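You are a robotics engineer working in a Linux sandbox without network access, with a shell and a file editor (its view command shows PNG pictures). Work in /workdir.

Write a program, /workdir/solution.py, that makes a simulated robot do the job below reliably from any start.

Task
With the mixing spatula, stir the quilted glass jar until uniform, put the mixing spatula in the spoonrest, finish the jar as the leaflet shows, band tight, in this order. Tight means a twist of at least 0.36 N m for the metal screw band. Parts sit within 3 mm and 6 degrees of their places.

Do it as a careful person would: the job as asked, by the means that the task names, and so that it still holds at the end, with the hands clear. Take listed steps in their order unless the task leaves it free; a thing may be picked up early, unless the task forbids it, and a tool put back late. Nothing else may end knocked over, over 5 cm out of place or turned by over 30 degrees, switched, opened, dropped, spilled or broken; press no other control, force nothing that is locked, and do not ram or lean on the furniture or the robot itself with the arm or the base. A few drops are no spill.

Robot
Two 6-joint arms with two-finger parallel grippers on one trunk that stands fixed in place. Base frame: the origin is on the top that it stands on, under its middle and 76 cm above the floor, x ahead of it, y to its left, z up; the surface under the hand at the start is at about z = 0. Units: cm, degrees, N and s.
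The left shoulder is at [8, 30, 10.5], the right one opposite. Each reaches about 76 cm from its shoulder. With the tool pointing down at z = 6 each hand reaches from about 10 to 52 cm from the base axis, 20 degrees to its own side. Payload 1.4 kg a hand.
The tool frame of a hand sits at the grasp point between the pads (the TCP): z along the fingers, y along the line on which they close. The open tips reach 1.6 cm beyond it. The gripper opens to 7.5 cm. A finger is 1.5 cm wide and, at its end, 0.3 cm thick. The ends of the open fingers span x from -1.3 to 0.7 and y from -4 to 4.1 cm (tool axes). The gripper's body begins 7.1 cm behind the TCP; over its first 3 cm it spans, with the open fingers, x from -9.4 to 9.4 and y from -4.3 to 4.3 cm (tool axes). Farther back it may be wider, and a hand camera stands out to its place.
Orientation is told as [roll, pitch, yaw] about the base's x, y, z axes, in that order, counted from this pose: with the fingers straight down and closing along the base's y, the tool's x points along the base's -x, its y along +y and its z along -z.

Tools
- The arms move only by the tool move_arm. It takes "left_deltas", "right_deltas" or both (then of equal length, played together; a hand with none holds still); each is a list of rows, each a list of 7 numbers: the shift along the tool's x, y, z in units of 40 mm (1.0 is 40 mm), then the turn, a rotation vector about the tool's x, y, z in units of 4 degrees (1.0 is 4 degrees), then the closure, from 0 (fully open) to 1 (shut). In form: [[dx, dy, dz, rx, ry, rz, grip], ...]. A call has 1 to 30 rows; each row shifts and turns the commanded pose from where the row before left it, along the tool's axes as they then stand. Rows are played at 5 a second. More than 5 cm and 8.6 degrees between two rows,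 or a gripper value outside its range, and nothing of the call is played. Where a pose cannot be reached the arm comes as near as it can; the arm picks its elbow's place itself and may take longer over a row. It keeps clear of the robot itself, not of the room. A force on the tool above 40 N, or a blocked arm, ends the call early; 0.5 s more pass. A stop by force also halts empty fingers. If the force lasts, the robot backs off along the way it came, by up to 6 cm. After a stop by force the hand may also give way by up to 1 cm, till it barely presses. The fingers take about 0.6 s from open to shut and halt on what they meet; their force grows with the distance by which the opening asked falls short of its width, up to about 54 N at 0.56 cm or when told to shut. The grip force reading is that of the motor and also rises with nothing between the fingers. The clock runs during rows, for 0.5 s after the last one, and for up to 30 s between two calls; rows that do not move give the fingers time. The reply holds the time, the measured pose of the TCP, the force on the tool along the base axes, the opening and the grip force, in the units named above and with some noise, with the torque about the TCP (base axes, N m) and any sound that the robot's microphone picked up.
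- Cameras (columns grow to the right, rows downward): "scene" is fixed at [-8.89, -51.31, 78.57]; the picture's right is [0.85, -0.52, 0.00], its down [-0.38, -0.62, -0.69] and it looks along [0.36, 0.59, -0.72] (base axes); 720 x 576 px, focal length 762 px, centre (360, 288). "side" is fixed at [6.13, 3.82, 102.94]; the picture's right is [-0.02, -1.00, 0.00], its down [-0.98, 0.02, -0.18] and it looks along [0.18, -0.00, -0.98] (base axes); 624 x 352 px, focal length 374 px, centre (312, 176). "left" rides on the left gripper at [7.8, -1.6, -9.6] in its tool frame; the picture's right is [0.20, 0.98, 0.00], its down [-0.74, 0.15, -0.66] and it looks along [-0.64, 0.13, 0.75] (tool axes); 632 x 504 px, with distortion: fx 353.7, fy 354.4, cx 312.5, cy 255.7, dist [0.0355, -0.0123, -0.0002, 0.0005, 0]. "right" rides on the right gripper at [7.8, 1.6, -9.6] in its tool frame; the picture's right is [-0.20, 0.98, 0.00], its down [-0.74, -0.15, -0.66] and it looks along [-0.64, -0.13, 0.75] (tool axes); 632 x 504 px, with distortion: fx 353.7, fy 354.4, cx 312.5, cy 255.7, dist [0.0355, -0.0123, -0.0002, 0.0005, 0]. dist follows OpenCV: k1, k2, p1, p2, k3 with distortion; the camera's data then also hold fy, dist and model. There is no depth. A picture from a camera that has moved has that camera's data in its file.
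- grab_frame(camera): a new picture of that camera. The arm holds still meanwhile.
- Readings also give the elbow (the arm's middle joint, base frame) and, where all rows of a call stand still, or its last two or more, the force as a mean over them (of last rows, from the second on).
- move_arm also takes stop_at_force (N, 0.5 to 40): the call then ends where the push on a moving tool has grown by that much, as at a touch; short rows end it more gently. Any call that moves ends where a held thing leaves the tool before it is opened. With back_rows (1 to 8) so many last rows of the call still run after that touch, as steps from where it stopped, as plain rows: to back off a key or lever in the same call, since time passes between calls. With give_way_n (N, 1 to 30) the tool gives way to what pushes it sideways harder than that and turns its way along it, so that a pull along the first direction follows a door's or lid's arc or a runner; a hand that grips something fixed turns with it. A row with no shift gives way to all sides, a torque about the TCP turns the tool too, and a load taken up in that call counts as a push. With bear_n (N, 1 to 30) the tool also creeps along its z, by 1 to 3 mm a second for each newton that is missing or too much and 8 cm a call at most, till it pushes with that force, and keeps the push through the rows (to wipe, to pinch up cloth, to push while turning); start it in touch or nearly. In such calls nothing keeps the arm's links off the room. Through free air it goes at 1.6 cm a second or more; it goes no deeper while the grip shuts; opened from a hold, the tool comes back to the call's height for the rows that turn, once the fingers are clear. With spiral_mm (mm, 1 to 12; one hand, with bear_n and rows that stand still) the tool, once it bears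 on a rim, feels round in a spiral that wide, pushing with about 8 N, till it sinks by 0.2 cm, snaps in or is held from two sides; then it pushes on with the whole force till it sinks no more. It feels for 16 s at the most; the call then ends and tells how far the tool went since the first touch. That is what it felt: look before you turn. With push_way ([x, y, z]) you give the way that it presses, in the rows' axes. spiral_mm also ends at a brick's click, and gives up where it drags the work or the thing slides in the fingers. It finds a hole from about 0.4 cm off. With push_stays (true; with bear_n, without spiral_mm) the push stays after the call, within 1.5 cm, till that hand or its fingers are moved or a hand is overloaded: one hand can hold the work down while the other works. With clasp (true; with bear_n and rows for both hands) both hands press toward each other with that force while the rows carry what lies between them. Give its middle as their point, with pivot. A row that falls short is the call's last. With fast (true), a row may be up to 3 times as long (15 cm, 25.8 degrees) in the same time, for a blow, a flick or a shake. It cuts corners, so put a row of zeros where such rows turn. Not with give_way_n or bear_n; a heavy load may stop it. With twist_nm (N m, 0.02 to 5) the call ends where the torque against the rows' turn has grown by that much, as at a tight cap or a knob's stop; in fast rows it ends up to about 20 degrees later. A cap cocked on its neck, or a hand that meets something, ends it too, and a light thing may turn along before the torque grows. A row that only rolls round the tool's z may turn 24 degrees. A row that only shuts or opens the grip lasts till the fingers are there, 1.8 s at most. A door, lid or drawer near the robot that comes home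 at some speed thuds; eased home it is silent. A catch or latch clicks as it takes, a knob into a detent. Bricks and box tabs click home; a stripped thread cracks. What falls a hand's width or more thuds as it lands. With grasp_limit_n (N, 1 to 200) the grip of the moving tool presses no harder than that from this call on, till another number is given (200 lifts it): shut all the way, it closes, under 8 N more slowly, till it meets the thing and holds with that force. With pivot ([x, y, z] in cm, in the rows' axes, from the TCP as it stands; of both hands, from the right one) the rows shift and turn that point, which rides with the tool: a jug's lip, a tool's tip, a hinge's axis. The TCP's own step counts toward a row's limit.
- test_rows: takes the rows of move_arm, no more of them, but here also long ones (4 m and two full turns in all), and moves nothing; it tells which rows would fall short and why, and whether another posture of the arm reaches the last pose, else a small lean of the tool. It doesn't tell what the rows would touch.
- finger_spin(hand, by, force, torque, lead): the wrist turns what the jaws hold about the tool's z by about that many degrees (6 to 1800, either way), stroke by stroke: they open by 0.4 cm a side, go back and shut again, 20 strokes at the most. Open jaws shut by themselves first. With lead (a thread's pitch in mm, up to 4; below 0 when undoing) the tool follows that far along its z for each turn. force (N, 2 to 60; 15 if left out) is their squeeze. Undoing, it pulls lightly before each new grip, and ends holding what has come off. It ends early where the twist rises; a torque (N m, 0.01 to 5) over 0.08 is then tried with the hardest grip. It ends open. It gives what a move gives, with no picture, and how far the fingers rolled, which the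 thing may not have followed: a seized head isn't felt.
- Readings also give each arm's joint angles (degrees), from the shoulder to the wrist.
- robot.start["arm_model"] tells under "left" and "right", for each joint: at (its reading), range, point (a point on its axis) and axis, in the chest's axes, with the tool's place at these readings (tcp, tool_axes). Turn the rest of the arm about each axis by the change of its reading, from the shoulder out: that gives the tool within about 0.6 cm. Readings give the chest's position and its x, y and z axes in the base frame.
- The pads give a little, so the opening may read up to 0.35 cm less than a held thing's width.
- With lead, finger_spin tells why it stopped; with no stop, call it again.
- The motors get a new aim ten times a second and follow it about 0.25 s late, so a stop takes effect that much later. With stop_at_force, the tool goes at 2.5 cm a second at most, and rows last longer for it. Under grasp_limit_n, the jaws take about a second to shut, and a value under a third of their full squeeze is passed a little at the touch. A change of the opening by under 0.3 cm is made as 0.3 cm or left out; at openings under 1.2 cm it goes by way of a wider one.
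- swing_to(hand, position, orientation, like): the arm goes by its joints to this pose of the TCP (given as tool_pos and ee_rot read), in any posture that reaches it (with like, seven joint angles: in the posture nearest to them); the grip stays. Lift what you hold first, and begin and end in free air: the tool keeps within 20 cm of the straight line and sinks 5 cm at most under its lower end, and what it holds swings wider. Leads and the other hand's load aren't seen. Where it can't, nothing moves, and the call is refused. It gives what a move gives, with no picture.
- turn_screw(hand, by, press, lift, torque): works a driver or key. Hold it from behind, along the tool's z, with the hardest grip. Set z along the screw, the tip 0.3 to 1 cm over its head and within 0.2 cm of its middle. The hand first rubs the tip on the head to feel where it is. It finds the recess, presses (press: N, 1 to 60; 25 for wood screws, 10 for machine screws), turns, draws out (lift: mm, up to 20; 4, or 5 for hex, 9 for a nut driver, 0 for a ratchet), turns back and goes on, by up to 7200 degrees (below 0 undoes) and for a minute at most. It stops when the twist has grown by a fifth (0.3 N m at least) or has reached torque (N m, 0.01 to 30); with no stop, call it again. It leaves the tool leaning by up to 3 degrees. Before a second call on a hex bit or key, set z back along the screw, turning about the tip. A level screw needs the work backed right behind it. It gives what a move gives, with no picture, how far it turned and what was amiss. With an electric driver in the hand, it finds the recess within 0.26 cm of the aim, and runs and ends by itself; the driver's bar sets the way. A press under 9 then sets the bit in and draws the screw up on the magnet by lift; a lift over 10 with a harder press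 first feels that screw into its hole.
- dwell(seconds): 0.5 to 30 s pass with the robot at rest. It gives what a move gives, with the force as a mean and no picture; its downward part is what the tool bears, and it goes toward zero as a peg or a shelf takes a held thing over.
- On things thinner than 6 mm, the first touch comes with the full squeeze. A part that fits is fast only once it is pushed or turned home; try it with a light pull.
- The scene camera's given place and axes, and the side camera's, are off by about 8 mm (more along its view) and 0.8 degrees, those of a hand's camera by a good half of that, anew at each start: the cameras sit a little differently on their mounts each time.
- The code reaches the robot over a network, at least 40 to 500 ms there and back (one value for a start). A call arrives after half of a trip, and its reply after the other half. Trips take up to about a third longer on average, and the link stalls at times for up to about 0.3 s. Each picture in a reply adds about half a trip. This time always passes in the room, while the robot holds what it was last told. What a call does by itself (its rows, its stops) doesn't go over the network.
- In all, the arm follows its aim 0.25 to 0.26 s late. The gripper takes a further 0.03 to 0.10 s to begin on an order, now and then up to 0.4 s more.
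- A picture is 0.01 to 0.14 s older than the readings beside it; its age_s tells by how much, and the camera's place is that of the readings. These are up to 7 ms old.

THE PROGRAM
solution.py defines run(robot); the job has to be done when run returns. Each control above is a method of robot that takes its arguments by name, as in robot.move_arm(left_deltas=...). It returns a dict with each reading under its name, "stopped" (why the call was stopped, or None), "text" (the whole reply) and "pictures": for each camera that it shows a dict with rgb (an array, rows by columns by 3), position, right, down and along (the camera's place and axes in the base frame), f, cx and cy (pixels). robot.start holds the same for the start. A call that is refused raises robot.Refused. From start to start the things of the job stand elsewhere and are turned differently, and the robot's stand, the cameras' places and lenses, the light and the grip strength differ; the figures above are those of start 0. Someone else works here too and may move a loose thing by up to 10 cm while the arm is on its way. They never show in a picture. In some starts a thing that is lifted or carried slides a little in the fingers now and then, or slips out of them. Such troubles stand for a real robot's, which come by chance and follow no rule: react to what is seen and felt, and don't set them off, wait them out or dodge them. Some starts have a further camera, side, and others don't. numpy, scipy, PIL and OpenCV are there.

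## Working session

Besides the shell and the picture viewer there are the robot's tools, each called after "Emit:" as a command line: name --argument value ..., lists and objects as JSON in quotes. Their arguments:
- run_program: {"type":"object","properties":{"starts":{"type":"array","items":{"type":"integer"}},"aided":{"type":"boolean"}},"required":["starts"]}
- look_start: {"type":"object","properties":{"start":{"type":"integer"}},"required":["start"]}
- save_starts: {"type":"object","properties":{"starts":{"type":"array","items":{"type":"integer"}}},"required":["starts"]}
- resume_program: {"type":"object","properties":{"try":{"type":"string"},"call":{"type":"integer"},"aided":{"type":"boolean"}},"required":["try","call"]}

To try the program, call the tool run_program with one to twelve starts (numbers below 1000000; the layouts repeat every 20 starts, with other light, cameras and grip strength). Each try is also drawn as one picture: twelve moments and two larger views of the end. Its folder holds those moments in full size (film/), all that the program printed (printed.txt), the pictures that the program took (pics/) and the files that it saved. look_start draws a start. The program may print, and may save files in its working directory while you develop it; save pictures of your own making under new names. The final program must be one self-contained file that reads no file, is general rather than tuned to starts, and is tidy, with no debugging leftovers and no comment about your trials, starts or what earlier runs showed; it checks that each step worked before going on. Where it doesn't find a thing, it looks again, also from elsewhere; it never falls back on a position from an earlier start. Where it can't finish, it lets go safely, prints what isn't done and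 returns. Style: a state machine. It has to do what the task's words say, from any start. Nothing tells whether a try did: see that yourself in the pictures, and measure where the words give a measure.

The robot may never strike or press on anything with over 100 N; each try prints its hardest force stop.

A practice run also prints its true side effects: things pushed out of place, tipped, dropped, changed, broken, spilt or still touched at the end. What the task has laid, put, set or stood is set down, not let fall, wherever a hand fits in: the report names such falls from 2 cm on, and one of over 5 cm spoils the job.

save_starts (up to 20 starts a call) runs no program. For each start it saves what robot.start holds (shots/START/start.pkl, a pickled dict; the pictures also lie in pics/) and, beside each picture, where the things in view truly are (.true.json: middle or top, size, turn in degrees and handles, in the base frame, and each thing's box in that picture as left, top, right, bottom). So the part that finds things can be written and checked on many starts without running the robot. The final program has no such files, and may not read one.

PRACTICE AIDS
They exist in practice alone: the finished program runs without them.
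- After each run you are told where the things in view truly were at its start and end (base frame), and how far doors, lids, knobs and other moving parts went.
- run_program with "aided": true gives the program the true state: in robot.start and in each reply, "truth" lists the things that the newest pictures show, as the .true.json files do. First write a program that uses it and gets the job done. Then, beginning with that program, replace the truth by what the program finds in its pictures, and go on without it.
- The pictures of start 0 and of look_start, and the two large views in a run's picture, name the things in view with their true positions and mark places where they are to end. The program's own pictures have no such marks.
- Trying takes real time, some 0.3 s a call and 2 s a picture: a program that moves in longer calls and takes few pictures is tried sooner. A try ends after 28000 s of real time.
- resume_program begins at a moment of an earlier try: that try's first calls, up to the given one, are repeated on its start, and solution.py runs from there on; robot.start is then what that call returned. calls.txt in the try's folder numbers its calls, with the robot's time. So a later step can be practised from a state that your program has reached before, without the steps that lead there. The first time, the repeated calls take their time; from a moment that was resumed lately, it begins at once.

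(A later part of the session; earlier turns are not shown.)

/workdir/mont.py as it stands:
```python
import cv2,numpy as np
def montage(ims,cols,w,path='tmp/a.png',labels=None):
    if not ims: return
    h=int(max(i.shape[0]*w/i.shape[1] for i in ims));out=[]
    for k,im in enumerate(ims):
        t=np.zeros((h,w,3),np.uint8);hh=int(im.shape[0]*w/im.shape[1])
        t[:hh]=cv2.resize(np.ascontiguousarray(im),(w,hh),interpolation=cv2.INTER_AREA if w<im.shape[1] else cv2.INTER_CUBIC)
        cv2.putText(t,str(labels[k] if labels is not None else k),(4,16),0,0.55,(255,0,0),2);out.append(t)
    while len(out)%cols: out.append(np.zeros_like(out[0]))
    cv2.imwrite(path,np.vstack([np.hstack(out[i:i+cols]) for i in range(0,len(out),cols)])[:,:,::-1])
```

```bash
cd /workdir && cat src/h_stir.py src/j_dress.py; cat wrap.py tmp/full.py
```

```text
# ---------------------------------------------------------------- stirring

SWIRLS = (4, -4, 4, -4)              # the turns of one round
ROUNDS = (3, 5)                      # at least and at most
SWEEP = (1.9, 2.7)                   # how far the blade swings edgewise and flat on


def take_spatula(bench, thing):
    """Take the spatula by its handle; where that lies too near the robot, move it out first."""
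    def handy(place):
        tool = place @ pose(-0.7 * X) @ Spatula.grasp
        return (arm.margin(tool, shifted(tool, 4 * Z)) > 3 and bench.room_for(arm, Spatula, tool)[0] > 1
                and arm.may_go(shifted(tool, 4 * Z), tool))

    def bare(place):
        line = apply(place, np.linspace(-Spatula.tip, Spatula.tip, 12))
        gaps = [other.distance(frame, line).min() for other, frame in bench.places.items()
                if other is not Spatula]
        return min(*gaps, *Spatula.distance(place, bench.clutter)) > 2

    arm = bench.right
    if not arm.held and not handy(bench.place(Spatula)):
        lying = bench.places[Spatula]
        spots = [level((x, y, lying[2, 3]), yaw)
                 for x in range(23, 34, 2) for y in range(-24, 0, 2) for yaw in range(-20, 21, 10)]
        spots.sort(key=lambda spot: apart(spot, lying) + gap(spot, lying)[1] / 8)
        spot = next((spot for spot in spots if bare(spot) and handy(spot)), None)
        require(spot is not None, "there is no room to take the spatula by its handle")
        pick_up(bench, Spatula, Spatula.middle_grasps)
        bench.origins[Spatula] = spot
        put_back(bench, arm)
    take(bench, Spatula)


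def side_views(bench):
    """Two pictures of the jar from the side, by the left hand."""
    arm, jar = bench.left, bench.place(Jar)
    yaws = arm.bearing_of(jar) + np.array([27, -33])
    postures = [arm.posture(pose(jar[:3, 3] + 13 * Z - 12 * direction(yaw), hand_turn(yaw, 33)))
                for yaw in yaws]
    views = []
    for posture in sorted(postures, key=lambda posture: np.abs(posture - arm.goal).max()):
        arm.travel(posture)
        views.append(arm.look())
    bench.measure_jar(views)
    return views


def upright_spatula(bench, height):
    """The hand's pose that holds the spatula on the jar's axis, its tip at a height."""
    arm, jar = bench.right, bench.places[Jar]
    rotation = turn((arm.bearing_of(jar) - 120) * Z) @ turn(90 * Y)
    return pose(jar[:3, 3] + height * Z, rotation) @ pose(-Spatula.tip) @ inverse(arm.hold)


def side_grip(centre, yaw, back=0.0):
    """The left hand's pose on the jar's neck or band, from the side."""
    return pose(centre - back * direction(yaw), hand_turn(yaw, 68)) @ pose(-0.8 * Z)


def side_yaw(bench):
    """The heading of the left hand in that grip; it leaves room for the right one."""
    return bench.right.bearing_of(bench.place(Jar)) - 83


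def hold_neck(bench):
    """Take the jar by its neck in the left hand, and press it on the table."""
    arm, yaw = bench.left, side_yaw(bench)
    neck = bench.places[Jar][:3, 3] + 9.3 * Z
    arm.move(side_grip(neck + Z, yaw, 7), side_grip(neck, yaw, 3))
    arm.move(side_grip(neck, yaw), speed=3)
    arm.shut()
    require(abs(arm.opening - Jar.neck) < 0.25, "the left hand missed the jar's neck")
    arm.press(8, 0.8 * Z)


def tint(view, yaw):
    """How brown the top of the contents is, on the near side of the jar in the left hand."""
    outward = np.array([-direction(yaw + angle) for angle in range(-50, 50)])
    points = apply(view.tool, 0.8 * Z) + 2.75 * outward - np.arange(2.2, 4.8, 0.05)[:, None, None] * Z
    red, _, blue = sample(view.rgb, view.project(points)).mean((0, 1))
    return np.log(red / blue)


def swirl(arm, turns):
    """Run the blade out to the jar's wall, round it and back; the wrist stays as it is."""
    angles = np.linspace(0, 2 * np.pi * abs(turns), 7 * abs(turns) + 1)
    ramp = np.minimum(1, np.minimum(angles, angles[::-1]) / 3)
    path = ramp[:, None] * SWEEP * np.c_[np.cos(angles), np.sign(turns) * np.sin(angles)]
    path = path @ (arm.target @ arm.hold)[:3, 1:3].T
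    levers = np.radians(arm.levers(arm.goal, apply(arm.hold, Spatula.tip)))[:3]
    arm.play(arm.goal + np.c_[path @ np.linalg.inv(levers), 0 * path])


def blended(tints):
    """Whether the stirring is done: another round has changed nothing."""
    rounds = len(tints) - 1
    return rounds >= ROUNDS[1] or (rounds >= ROUNDS[0] and tints[-2] - tints[-1] < 0.02)


def stir(bench, thing):
    """Hold the jar and stir in rounds, both ways, looking at it and at the blade after each."""
    left, right = bench.arms
    yaw = side_yaw(bench)
    right.travel(bench.overhand(upright_spatula(bench, 12)))
    bench.measure_held(right, side_views(bench), (0.4, 0.3, 0.5, 0, 4, 2))
    hold_neck(bench)
    right.move(upright_spatula(bench, 11), speed=5, still=1)
    while True:
        view = left.look()
        bench.blends[bench.rounds:] = [tint(view, yaw)]
        if blended(bench.blends):
            break
        bench.measure_held(right, [view], (0.25, 0.05, 0.1, 0, 4, 0))
        right.move(upright_spatula(bench, 11), upright_spatula(bench, 1.35), speed=6)
        for turns in SWIRLS:
            swirl(right, turns)
        bench.rounds += 1
        right.move(upright_spatula(bench, 11), speed=6, still=1)
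    left.press(0, left.push_point)
    left.open()
    left.shift(-5 * direction(yaw))


def lay_spatula(bench, thing):
    """Lay the spatula along the middle of the spoonrest."""
    arm = bench.right
    bench.park(bench.left)
    bench.place(Spoonrest)
    floor = pose(0.65 * Z)
    grasp = bench.best_grasp(arm, Spoonrest, [floor @ inverse(arm.hold)])
    arm.travel(arm.posture(over(arm, bench.places[Spoonrest] @ grasp, 6)))
    view = arm.look()
    rest = bench.measure(Spoonrest, [view])
    bench.measure_held(arm, [view], (0.3, 0.1, 0.2, 0, 2, 1))
    lying = inverse(rest) @ set_down(bench, arm, rest @ floor)
    ends = apply(lying, [Spatula.tip, -Spatula.tip])
    require((np.abs(ends[:, :2]) < (10.2, 2.6)).all(), "the spatula is not inside the spoonrest")


# ---------------------------------------------------------------- the label

PINCH = -0.8                         # a label peels more easily from one side of its middle
CREASE = TIP + 0.3 * Z               # where it bends, in the tool's frame


def label_grip(frame, tip, pitch, roll=0.0, width=0.0):
    """The pose of a hand that closes on a label's faces, its lower fingertip at tip."""
    rotation = turn(roll * X) @ turn(pitch * Y) @ hand_turn(5, 90) @ turn(90 * Z)
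    return frame @ tips_at(tip, rotation) @ pose(Y * width / 2)


def measure_label(arm, view, pinched):
    """See how the label stands in the hand: peeling creases it in front of the fingertips."""
    bent = [view.tool @ pinched @ pose(0, turn(-bend * Y)) @ pose(0.8 * X) for bend in range(-10, 66, 15)]
    fits = [fit_edges(Label.front, guess, [view], (0.2, 0.1, 0.12, 4, 7, 0)) for guess in bent]
    label, share = max(fits, key=lambda fit: fit[1])
    arm.held, arm.hold = Label if share > 0.62 else None, inverse(view.tool) @ label
    require(arm.held, "the label is not in the hand")


def hold_board(bench):
    """Press the board down with the right hand's fingertips, inside the collar."""
    arm = bench.right
    tool = tips_at(bench.places[Collar][:3, 3] + (0, 1.4, 2.2), hand_turn(100, 38))
    arm.preset(0)
    arm.travel(arm.posture(shifted(tool, (0, -3, 4))))
    arm.move(tool, speed=5)
    arm.dip(2.7)
    arm.press(27)


def peel(bench, label):
    """Lift the pinched edge and rock it till the glue lets go; tells whether it did."""
    arm = bench.left
    for height, roll in ((1.1, -12), (1.4, 6), (1.7, -16), (1.7, 8), (1.9, -24)):
        arm.move(label_grip(label, (height / 3 - 1.2, PINCH, height), 50, roll), speed=2, still=1)
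        bench.rig.feel()
        if arm.force[2] > -2.5:
            return True
    return False


def take_label(bench, thing):
    """Pinch the label's free edge and peel it off its block."""
    left, right = bench.arms
    if left.held is Label:
        return
    bench.place(Collar)
    label = bench.places[Label] = pose(bench.place(Label)[:3, 3], bench.place(Board)[:3, :3])
    left.preset(3)
    left.travel(left.posture(label_grip(label, (-4, 0, 2.5), 50, width=3), SIDEWAYS))
    hold_board(bench)
    label = bench.measure(Label, [left.look()])
    under = [(-3.2, 1), (-3.2, -1.05), (-1.55, -1.05), (-1.2, 0.25)]
    left.move(*[label_grip(label, (x, PINCH, z), 50, width=3) for x, z in under], speed=3, still=1)
    left.one_sided((2.5, 2, 1.5, 1, 0.5, 0, 0, 0), -1)
    aside = apply(inverse(label) @ left.pose, TIP)[1]
    if not peel(bench, label):
        left.move(label_grip(label, (-1.2, PINCH, 0.4), 50), speed=2)
        left.open(1.5)
        left.move(label_grip(label, (-3.5, PINCH, -0.5), 50, width=1.5), speed=3)
        raise StepFailed("the label does not come off its block")
    left.move(label_grip(label, (-1, PINCH, 3), 50), label_grip(label, (-1, PINCH, 9), 42))
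    right.press(0)
    right.shift(4 * Z)
    bench.origins[Label] = label
    bench.crease = inverse(left.pose) @ pose(apply(left.pose, CREASE), label[:3, :3]) @ pose(-aside * Y)
    measure_label(left, left.look(), bench.crease)


def stick_label(bench, thing):
    """Set the label's far edge on the lid, lay the rest down and press it on."""
    def hovering(height):
        label = bench.places[Jar][:3, 3] + (2.35, 0, Label.seat + height)
        return pose(label, turn(slope * Y)) @ pose(-2.4 * X) @ inverse(arm.hold)

    arm = bench.left
    bench.watch()
    bench.measure_jar([bench.right.look()])
    slope = np.clip(np.degrees(np.arcsin(arm.hold[2, 0])), 2, 10)
    arm.travel(arm.posture(hovering(1.8), arm.goal), still=2)
    for height in (0.9, 0.6):
        _, (own, other) = bench.both_views()
        measure_label(arm, own, bench.crease)
        label, share = fit_edges(Label.front, arm.pose @ arm.hold, [other], (0.2, 0.1, 0.1, 2, 2, 0))
        if share > Label.least:
            arm.hold = inverse(arm.pose) @ label
        arm.move(hovering(height), speed=2)
        arm.settle(hovering(height), arm.hold[:3, 3])
    top = level(bench.places[Jar][:3, 3] + Label.seat * Z)
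    arm.dip(apply(arm.pose, CREASE)[2] - top[2, 3] - 0.1)
    x, y, _ = apply(inverse(top) @ arm.pose, CREASE)
    arm.held = None
    arm.move(label_grip(top, (x, y, 0.1), 85), speed=3, still=1)
    arm.dip(0.3)
    arm.press(9)
    arm.one_sided((0.4, 0.8, 0.8, 1.2, 1.6, 1.6, 1.6), 1)
    let_go(arm, 1.6, 1.5)


def smooth_label(bench, thing):
    """Dab the label down, and see that it lies in the middle of the lid."""
    arm, jar = bench.left, bench.place(Jar)
    top = level(jar[:3, 3] + Label.seat * Z)
    arm.preset(0)
    for x in (-1.7, 0.7):
        arm.move(label_grip(top, (x, 0, 1.2), 75), label_grip(top, (x, 0, 0.3), 75), speed=4)
        arm.dip(0.6)
        arm.press(6)
        let_go(arm, 0, 1.5)
    bench.park(arm)
    view = bench.right.look()
    band = bench.measure_jar([view])
    bench.places[Label] = shifted(band, (Label.seat - Band.seat) * Z)
    require(apart(bench.measure(Label, [view], 0.2), band) < 0.35, "the label is off the middle")


# ---------------------------------------------------------------- collar, scoop and vial

def fit_collar(bench, thing):
    """Put the collar over the band, its ears to the left and the right."""
    arm = bench.left
    bench.watch()
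    band = come_to_jar(bench, 0, -4.5 * Y, (0.3, 0.3, 0.2, 4, 1, 5))
    depth = hook(arm, level(band[:3, 3] + Band.size[2] * Z, 90), 3.7, 12, -90)
    require(depth > 0.45, "the collar did not go over the band")
    bench.crown, bench.places[Jar] = Collar, level(bench.places[Jar][:3, 3])
    let_go(arm, Collar.room, 2.5)


def seat_collar(bench, thing):
    """Press the collar home with the open fingers."""
    arm, jar = bench.left, bench.place(Jar)
    tool = tips_at(jar[:3, 3] + (Collar.seat + 1.8) * Z, hand_turn(-80, 13))
    arm.preset(6.6)
    arm.travel(arm.posture(shifted(tool, 1.5 * Z)))
    collar = bench.measure_jar([arm.look()])
    arm.move(tips_at(collar[:3, 3] + 1.8 * Z, tool[:3, :3]), speed=4)
    arm.dip(0.6)
    arm.press(22)
    let_go(arm, 6.6, 2.5)
    collar = bench.measure_jar([arm.look()])
    require(abs(yaw_of(collar)) < 6, "the collar is askew")


def stand_in_ear(bench, thing):
    """Stand the scoop or the vial in its ear of the collar, watched by both cameras."""
    def aim():
        collar, views = bench.both_views()
        arm.hold = first_hold
        bench.measure_held(arm, views, (0.2, 0.2, 0.15, 2, 4, 0), STEM + thing.edges[:1])
        return collar @ pose(ear)

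    arm, ear = bench.left, np.array([0, thing.ear, Collar.size[2]])
    first_hold = arm.hold
    bench.watch()
    hole = shifted(bench.place(Jar), Collar.seat * Z) @ pose(ear)
    arm.travel(arm.posture(shifted(hole @ inverse(arm.hold), 1.2 * Z)), still=2)
    for _ in range(3):
        hole = aim()
        if apart(hole, arm.pose @ arm.hold) < 0.09 and tilt_of(arm.pose @ arm.hold) < 3:
            break
        tool = shifted(hole @ inverse(arm.hold), 0.5 * Z)
        arm.move(tool, speed=2)
        arm.settle(tool, arm.hold[:3, 3])
    arm.dip((arm.pose @ arm.hold)[2, 3] - hole[2, 3] + 0.7, arm.hold[:3, 3])
    require((arm.pose @ arm.hold)[2, 3] < hole[2, 3] - 0.35, f"the {thing.name} missed its hole")
    arm.move(shifted(hole @ inverse(arm.hold), -thing.stem * Z), speed=2, still=1)
    let_go(arm, thing.room, 4.5)
    view = arm.look()
    bench.places[thing] = seat = bench.measure_jar([view]) @ pose(ear - thing.stem * Z)
    require(gap(bench.measure(thing, [view], 0.2), seat)[0] < 0.6, f"the {thing.name} is not home")


"""instrumented run of the state machine"""
from meas import *
import copy
KEY={'jar':'quilted','lid':'flat metal','band':'screw band','label':'scrub label','collar':'collar','scoop':'scoop','vial':'vial','spatula':'spatula','spoonrest':'spoonrest','board':'board'}
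def short(n): return next((k for k,v in KEY.items() if v in n),n)
def go(robot,resume=None,until=None,scene=True,skip=(),edit=None):
    if resume:
        d=load(resume,robot);bench=d['bench'];R=bench.rig.robot;state=d['state']
    else: R=Proxy(robot);bench=Bench(R);state=ORDER[0]
    was={};fits=[];views={};cnt=[0]
    def moved(name=None,kw=None,rep=None):
        for n,t in R.truth.items():
            if n=='lid' or any(a.held and KEY[a.held.name] in n for a in bench.arms): continue
            c=np.array(t.get('centre',t.get('top')));now=(c,t.get('tilt',0),t.get('yaw',0))
            if n in was and np.linalg.norm(c-was[n][0])<.25 and abs(now[1]-was[n][1])<3 and abs(wrap(now[2]-was[n][2]))<(999 if 'band' in n else 2 if 'quilted' in n else 4): continue
            if n in was: log('      ~',R.n,short(n),c,'y%d t%d'%(now[2],now[1]))
            was[n]=now
    moved();R.hook=moved
    look=Arm.look
    def look2(a):
        v=look(a);v.n=R.n;v.side=a.side;views[v.n]=v;return v
    Arm.look=look2
    fe=core.fit_edges;lc=core.locate
    def fe2(edges,guess,vs,spread,*a,fe=fe,**k):
        F,q=fe(edges,guess,vs,spread,*a,**k);fr=sys._getframe(1)
        if fr.f_code.co_name=='locate': return F,q
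        th=fr.f_locals.get('thing') or getattr(fr.f_locals.get('arm'),'held',None)
        name=th.name if th else '?';t=R.T(KEY.get(name,'?'));c=t.get('centre',t.get('top'))
        fits.append(dict(name=name,by=fr.f_code.co_name,edges=edges,guess=guess,F=F,q=q,spread=spread,views=[v.n for v in vs],truth=t))
        if fr.f_code.co_name!='find': log('   fit',len(fits)-1,name,fr.f_code.co_name[7:],[v.side[0]+str(v.n) for v in vs],F[:3,3],'y%.0f t%.0f q%.2f'%(yaw_of(F),tilt_of(F),q),'d%.2f'%gap(F,guess)[0],'T',c,t.get('tilt') or '')
        return F,q
    import functools;core.fit_edges=fe2;core.locate=functools.partial(fe2,fe=lc)
    fd=Survey.find
    def fd2(s,th,*a,**k):
        F=fd(s,th,*a,**k);t=R.T(KEY.get(th.name,'?'));log('   find',th.name,None if F is None else '%s %d'%(F[:3,3],yaw_of(F)),'T',t.get('centre',t.get('top')),t['yaw']);return F
    Survey.find=fd2
    def traced(owner,name,fmt):
        f=getattr(owner,name)
        def g(*a,**k):
            r=f(*a,**k);log('  ',name,R.n,fmt(a,r));return r
        setattr(owner,name,g)
    traced(Arm,'shut',lambda a,r:'%s %s'%(a[0].opening,a[0].force.round(1)))
    traced(Arm,'one_sided',lambda a,r:a[0].opening)
    traced(Arm,'land',lambda a,r:apply(a[0].pose,TIP)-apply(a[1],TIP))
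    traced(Rig,'feel',lambda a,r:(a[0].left.force,a[0].right.force))
    traced(core,'hook',lambda a,r:round(r,2));traced(core,'twist_band',lambda a,r:'%.2f %s jar %s band %s'%(a[0].twist,r-a[1],R.T('quilted')['yaw'],R.T('screw band')['yaw']))
    if hasattr(core,'tint'): traced(core,'tint',lambda a,r:round(r,3))
    class End(Exception): pass
    def wrapstep(name,f):
        def g(b,th):
            if name==until: raise End
            cnt[0]+=1;rig=b.rig;rig.robot=None;pickle.dump(dict(rig=rig,bench=b,n=R.n,truth=R.truth,state=name),open('c%d.pkl'%R.n,'wb'));rig.robot=R
            log('==',name,'call',R.n,'t',R.t,time.strftime('%T'))
            if name in skip: return
            try: return f(b,th)
            except StepFailed as e: log('!!',name,R.n,e);print('!',name,R.n,end='');raise
            finally:
                if scene and name!=ORDER[0] and not name.startswith('take'): R.grab_frame(camera='scene')
        return g
    for k,v in list(STATES.items()): STATES[k]=(wrapstep(k,v[0]),)+v[1:]
    try:
        if edit: state=edit(bench) or state
        core.finish(bench,core.work(bench,state))
    except End: print('until',R.n)
    finally:
        log('end call',R.n,'t',R.t,time.strftime('%T'),'support',[a.support for a in bench.arms])
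        out={}
        for n,v in views.items(): w=copy.copy(v);w.rgb=w.grey=None;out[n]=w
        pickle.dump(dict(fits=fits,views=out),open('fits.pkl','wb'))
def fits_of(run):
    d=pickle.load(open(f'/workdir/runs/{run}/fits.pkl','rb'))
    files={s:sorted(f for f in glob.glob(f'/workdir/runs/{run}/pics/*_{s}.png') if not os.path.basename(f).startswith('000_')) for s in('left','right')}
    for s in files:
        for v,f in zip([v for n,v in sorted(d['views'].items()) if v.side==s],files[s]): v.file=f
    class V(dict):
        def __getitem__(s,n):
            v=dict.__getitem__(s,n)
            if v.rgb is None: v.rgb=cv2.imread(v.file)[:,:,::-1].copy();v.grey=cv2.cvtColor(v.rgb,cv2.COLOR_RGB2GRAY)
            return v
    return d['fits'],V(d['views'])

def show(run,ks,size=330,cols=4):
    fits,V=fits_of(run);ims=[]
    for k in ks:
        f=fits[k];ims+=[overlay(V[n],f['edges'],f['F'],size) for n in f['views'][:2]]
    montage(ims,cols,size)
import sys; sys.path.insert(0,'/workdir')
from wrap import *
def run(robot):
    core.SWIRLS=(1,);core.ROUNDS=(1,1)
    go(robot)
```

```bash
cd /workdir && ls runs | grep 057; grep -v '^#\|find' runs/057_start19/log.txt | cut -c1-200 | grep -n 'STATE\|state\|FAIL\|failed' | head -40
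```

```text
057_start15
057_start16
057_start17
057_start19
057_start20
057_start21
057_start22
057_start23
057_start24
057_start26
```

```bash
cd /workdir; grep -v '^#\|find' runs/057_start19/log.txt | cut -c1-170 | sed -n '/== take the lid/,/== take the label/p' | head -120
```

```text
== take the lid call 106 t 238.9 07:01:59
   fit 29 lid  ['l109'] [20.37 15.59  2.03] y0 t0 q0.86 d0.17 T [21.3, 15.6, 2.1] 
   fit 30 lid  ['l111'] [20.4  15.63  2.06] y0 t0 q0.87 d0.06 T [21.3, 15.6, 2.1] 
   land 114 [-0.16  0.14 -0.07]
   shut 115 6.66 [-0.4  0.5  0.4]
== lay the lid on call 116 t 257.5 07:02:29
   fit 31 lid _held ['l119'] [33.01 11.41 12.95] y-1 t1 q0.88 d0.06 T [33.8, 11.5, 13.2] 1
   fit 32 jar  ['l119'] [30.11  4.96 -0.52] y0 t0 q0.69 d0.48 T [31.1, 5.1, 5.1] 
   land 122 [-0.09  0.02  0.38]
   shut 124 6.7 [-0.1 -0.   0.4]
      ~ 125 lid [30.9  5.1 10.2] y-88 t0
   fit 33 lid  ['l128'] [29.99  4.99  9.99] y-1 t0 q0.76 d0.24 T [30.9, 5.1, 10.2] 
== centre the lid call 129 t 282.9 07:03:29
   fit 34 lid  ['l131'] [30.07  5.01 10.03] y-1 t0 q0.78 d0.09 T [30.9, 5.1, 10.2] 
   land 133 [-0.1   0.06  0.  ]
   shut 134 6.66 [-0.3 -0.3  1.8]
   shut 136 6.68 [-0.3  0.1  1.1]
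   fit 35 lid  ['l141'] [29.89  4.88 10.04] y-1 t0 q0.66 d0.23 T [30.9, 5.1, 10.2] 
   land 145 [-0.01 -0.04  0.01]
   shut 146 6.66 [0.3 0.4 0.3]
   shut 148 6.68 [ 0.1 -0.   1.5]
   fit 36 lid  ['l152'] [29.65  4.87  9.99] y-1 t0 q0.66 d0.24 T [30.7, 5.1, 10.2] 
!! centre the lid 152 the lid has slid aside
== centre the lid call 157 t 335.1 07:04:56
   fit 37 lid  ['l159'] [29.84  5.05 10.  ] y-1 t0 q0.82 d0.27 T [30.7, 5.1, 10.2] 
   land 162 [-0.08  0.02 -0.14]
   shut 163 6.66 [-1.2  1.  -0.2]
   shut 165 6.66 [-0.8  0.5  0. ]
   fit 38 lid  ['l170'] [29.69  4.83 10.06] y-1 t0 q0.69 d0.28 T [30.7, 5.1, 10.2] 
   land 174 [ 0.18 -0.04  0.87]
!! centre the lid 174 the fingers did not get down beside the lid
== centre the lid call 179 t 378.4 07:06:13
   fit 39 lid  ['l181'] [29.97  5.07 10.  ] y-1 t0 q0.74 d0.37 T [30.8, 5.2, 10.2] 
   land 185 [-0.01  0.12  0.  ]
   shut 186 6.66 [-0.2 -0.3  0.9]
   shut 188 6.68 [-0.  -0.2  1. ]
   fit 40 lid  ['l193'] [29.82  4.91 10.03] y-1 t0 q0.71 d0.23 T [30.8, 5.1, 10.2] 
   land 196 [-0.1   0.08  0.  ]
   shut 197 6.66 [0.  0.8 0.2]
   shut 199 6.68 [-0.6  1.   0.4]
   fit 41 lid  ['l203'] [30.05  4.84  9.98] y-1 t0 q0.70 d0.24 T [31.1, 5.1, 10.2] 
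== take the band call 204 t 425.7 07:07:41
   fit 42 band  ['l207'] [27.61 24.72 -0.09] y-50 t0 q0.71 d0.22 T [28.5, 24.9, 0.8] 
   fit 43 band  ['l209'] [27.6  24.74 -0.14] y-50 t0 q0.67 d0.05 T [28.5, 24.9, 0.8] 
   land 214 [ 0.   -0.06  0.01]
   shut 216 7.18 [ 1.2 -0.8  0.1]
== start the band call 217 t 449.5 07:08:15
   fit 44 band _held ['l220'] [29.53 11.87 12.65] y39 t0 q0.75 d0.16 T [30.4, 12.1, 13.5] 1
   fit 45 lid  ['l220'] [30.14  4.91 10.17] y-1 t0 q0.73 d0.21 T [31.1, 5.1, 10.2] 
      ~ 223 jar [31.5  5.5  5.2] y-89 t3
      ~ 223 lid [31.6  5.7 10.3] y-86 t3
   hook 224 0.54
      ~ 226 jar [31.4  6.4  5.2] y-120 t4
      ~ 226 lid [31.7  6.3 10.4] y-117 t4
   shut 228 7.25 [-1.1  1.4 -0.3]
      ~ 229 jar [31.2  6.4  5.1] y-123 t1
      ~ 229 lid [31.1  6.3 10.3] y-122 t1
      ~ 229 band [31.1  6.3 10.4] y-13 t2
      ~ 231 jar [31.4  6.1  7.2] y-123 t1
      ~ 231 lid [31.4  6.  12.4] y-122 t1
      ~ 231 band [31.4  6.  12.5] y-13 t1
== tighten the band call 232 t 485.2 07:09:50
      ~ 233 jar [30.8  5.1  7.1] y-122 t1
      ~ 233 lid [30.8  5.  12.3] y-121 t1
      ~ 233 band [30.8  5.  12.4] y-13 t1
   fit 46 band  ['l234'] [30.68  4.95  8.92] y-1 t0 q0.51 d0.58 T [30.8, 5.0, 12.4] 1
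      ~ 235 jar [26.   8.7  5.1] y-146 t0
      ~ 235 lid [25.9  8.7 10.2] y-142 t0
      ~ 235 band [26.   8.7 10.3] y-37 t0
   fit 47 band  ['r237'] [30.74  5.77  9.19] y-1 t0 q0.19 d0.82 T [26.0, 8.7, 10.3] 
!! tighten the band 237 the band is no longer where it was
== tighten the band call 242 t 508.9 07:10:42
   fit 49 band  ['l261'] [24.96  8.58  9.42] y0 t0 q0.81 d0.29 T [26.0, 8.7, 10.3] 
   fit 50 band  ['r264'] [25.04  8.49  9.44] y0 t0 q0.70 d0.33 T [26.0, 8.7, 10.3] 
   shut 267 6.12 [ 2.2  0.7 -0. ]
   shut 270 7.23 [-1.9  1.3  0.4]
   twist_band 277 0.08 [0.01 0.15 0.  ] jar -147.0 band -100.0
   shut 280 7.18 [-1.3  1.2  0.1]
      ~ 281 jar [25.7  8.9  5.1] y-147 t0
      ~ 281 lid [25.7  8.9 10.2] y-142 t0
      ~ 281 band [25.8  8.9 10.2] y-113 t0
   twist_band 287 0.08 [-0.15  0.06  0.  ] jar -147.0 band -162.0
   shut 290 7.23 [-1.1  1.  -0.1]
   twist_band 297 0.09 [-0.08  0.06  0.  ] jar -147.0 band 136.0
   shut 300 7.19 [-1.1  1.1 -0.1]
      ~ 301 band [25.6  8.9 10. ] y123 t1
   twist_band 307 0.09 [-0.1   0.02  0.  ] jar -146.0 band 74.0
   shut 310 7.22 [-0.5  0.1 -0.1]
   twist_band 317 0.10 [-0.03 -0.02  0.  ] jar -146.0 band 13.0
   shut 320 7.22 [-1.   0.2 -0.1]
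      ~ 323 lid [25.7  9.2 10.4] y-144 t1
      ~ 323 band [25.7  9.1  9.8] y-15 t1
      ~ 324 lid [26.   9.1 10.3] y-144 t1
      ~ 324 band [26.   9.   9.8] y-19 t1
      ~ 325 jar [25.9  9.1  5.2] y-148 t1
   twist_band 328 0.56 [0.4  0.33 0.  ] jar -147.0 band -25.0
      ~ 330 jar [25.6  8.8  5.1] y-144 t0
      ~ 330 lid [25.6  8.8 10.2] y-140 t0
      ~ 330 band [25.6  8.8  9.7] y-21 t0
== take the label call 333 t 702.0 07:19:56
```

```bash
cd /workdir && grep -n '^#' runs/057_start19/log.txt | sed -n '1,3p' | cut -c1-250; grep '^# *\(12[2-8]\|13[3-9]\|14[5-9]\|15[01]\|22[1-9]\|23[0-3]\) ' runs/057_start19/log.txt | cut -c1-250; sed -n 1,80p dev.py
```

```text
"""dev harness: loads src/*.py into module 'core'"""
import sys,types,glob,pickle,os,time,traceback
sys.path.insert(0,'/workdir')
core=types.ModuleType('core');sys.modules['core']=core
for f in sorted(glob.glob('/workdir/src/*.py')): exec(compile(open(f).read(),f,'exec'),core.__dict__)
from core import *
from mont import montage
np.set_printoptions(precision=2,suppress=True,linewidth=220)
_log=None
def log(*a):
    global _log
    if _log is None: _log=open('log.txt','a')
    print(*[round(float(x),2) if isinstance(x,(float,np.floating)) else x for x in a],file=_log,flush=True)
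core.log=log
STD=('stopped','text','t','truth','pictures','chest position','chest axes','taken')
class Proxy:
    def __init__(s,robot,n=0): s.r=robot;s.n=n;s.start=robot.start;s.Refused=robot.Refused;s.truth={};s.take(robot.start);s.t=0;s.hook=None
    def take(s,rep):
        for t in rep.get('truth') or []: s.truth[t['name']]=t
    def __getattr__(s,name):
        if name.startswith('__'): raise AttributeError(name)
        def f(**kw):
            s.n+=1
            try: rep=getattr(s.r,name)(**kw)
            except s.Refused as e: log('#',s.n,name,'REFUSED',e);raise
            s.take(rep);s.t=rep.get('t',s.t);s.last=rep
            ex={k:v for k,v in rep.items() if k not in STD and not k.startswith(('left_','right_')) and 'joints allow' not in k and 'stops so far' not in k and name!='test_rows'}
            if ex or rep['stopped']: log('#',s.n,name,rep['stopped'] or '',ex)
            if s.hook: s.hook(name,kw,rep)
            return rep
        return f
    def T(s,key):
        if not any(key in k for k in s.truth): return dict(yaw=None)
        t=[v for k,v in s.truth.items() if key in k][0];return t
    def say(s,*keys): return ' | '.join(f"{k} {s.T(k).get('centre')} y{s.T(k)['yaw']} t{s.T(k).get('tilt')}" for k in keys)
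def save(name,rig,**extra):
    r=rig.robot;rig.robot=None
    pickle.dump(dict(rig=rig,n=r.n,truth=r.truth,**extra),open(name+'.pkl','wb'));rig.robot=r
    log('saved',name,'call',r.n);print('saved',name,'call',r.n)
def load(path,robot=None):
    d=pickle.load(open(f'/workdir/runs/{path}.pkl','rb'))
    for a in (d['rig'].left,d['rig'].right):
        if not hasattr(a,'aim'): a.aim=None
        if not hasattr(a,'push'): a.push=0.;a.push_point=TIP;a.held=None;a.hold=np.eye(4)
    if type(robot).__name__=='Fake': robot.adopt(d['rig'])
    if robot is not None:
        p=Proxy(robot,d['n']);p.truth={**d['truth'],**p.truth};d['rig'].robot=p
    return d
def fixed(robot,cam='scene'):
    p=robot.grab_frame(camera=cam)['pictures'][cam];return View(p,stated_camera(p))
SURVEY={'left':[(0,-10,95,75,90,-30),(-5,-30,110,75,90,-90),(25,-25,110,80,115,-95),(40,0,110,80,135,-80),(40,-5,95,80,115,-100),(80,-25,125,75,140,-95),(35,-20,105,82,90,0),(-5,-10,115,75,45,50),(0,-25,120,80,45,80),(5,-20,100,75,65,60),(10,10,85,80,65,90),(25,-15,120,30,70,100),(45,-5,90,80,75,85),(40,-15,95,75,95,95)],
'right':[(0,-10,95,75,90,-30),(-5,-30,110,75,90,-90),(50,-10,115,55,125,-100),(55,10,75,80,105,-100),(75,-5,105,75,135,-95),(60,-15,105,80,120,-75),(35,-20,105,82,90,0),(40,0,90,80,65,80),(15,15,90,80,40,65),(20,0,110,70,45,90),(-5,-15,115,70,40,85),(10,-20,125,35,40,75),(25,-25,120,65,50,85),(5,-30,110,80,60,70)]}
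PARK=(0,-20,105,70,90,0)
def view_pose(arm,point,toward,dist,roll,pixel=(0,-0.3)):
    """tool pose: camera at point - toward*dist, point at normalised pixel"""
    ray=arm.mount[:3,:3]@unit([*pixel,1]);R0=hand_turn(roll,0);a=R0@ray;b=unit(toward)
    R=turn(unit(np.cross(a,b))*np.degrees(np.arccos(a@b)))@R0
    return pose(np.array(point)-b*dist-R@arm.mount[:3,3],R)
```

```bash
cd /workdir && ls runs/057_start19 | head -30; sed -n '226,234p' runs/057_start19/calls.txt | cut -c1-420
```

```text
c0.pkl
c106.pkl
c116.pkl
c129.pkl
c157.pkl
c179.pkl
c204.pkl
c217.pkl
c232.pkl
c242.pkl
c333.pkl
c348.pkl
c373.pkl
c388.pkl
c397.pkl
c409.pkl
c419.pkl
c431.pkl
c466.pkl
c476.pkl
c62.pkl
c72.pkl
c91.pkl
calls.txt
film
film.png
fits.pkl
log.txt
pics
printed.txt
226 475.9 s move_arm
227 478.5 s move_arm
228 480.1 s move_arm
229 481.9 s move_arm
230 483.3 s move_arm
231 485.2 s move_arm
232 485.5 s grab_frame
233 489.0 s move_arm
234 489.3 s grab_frame
```

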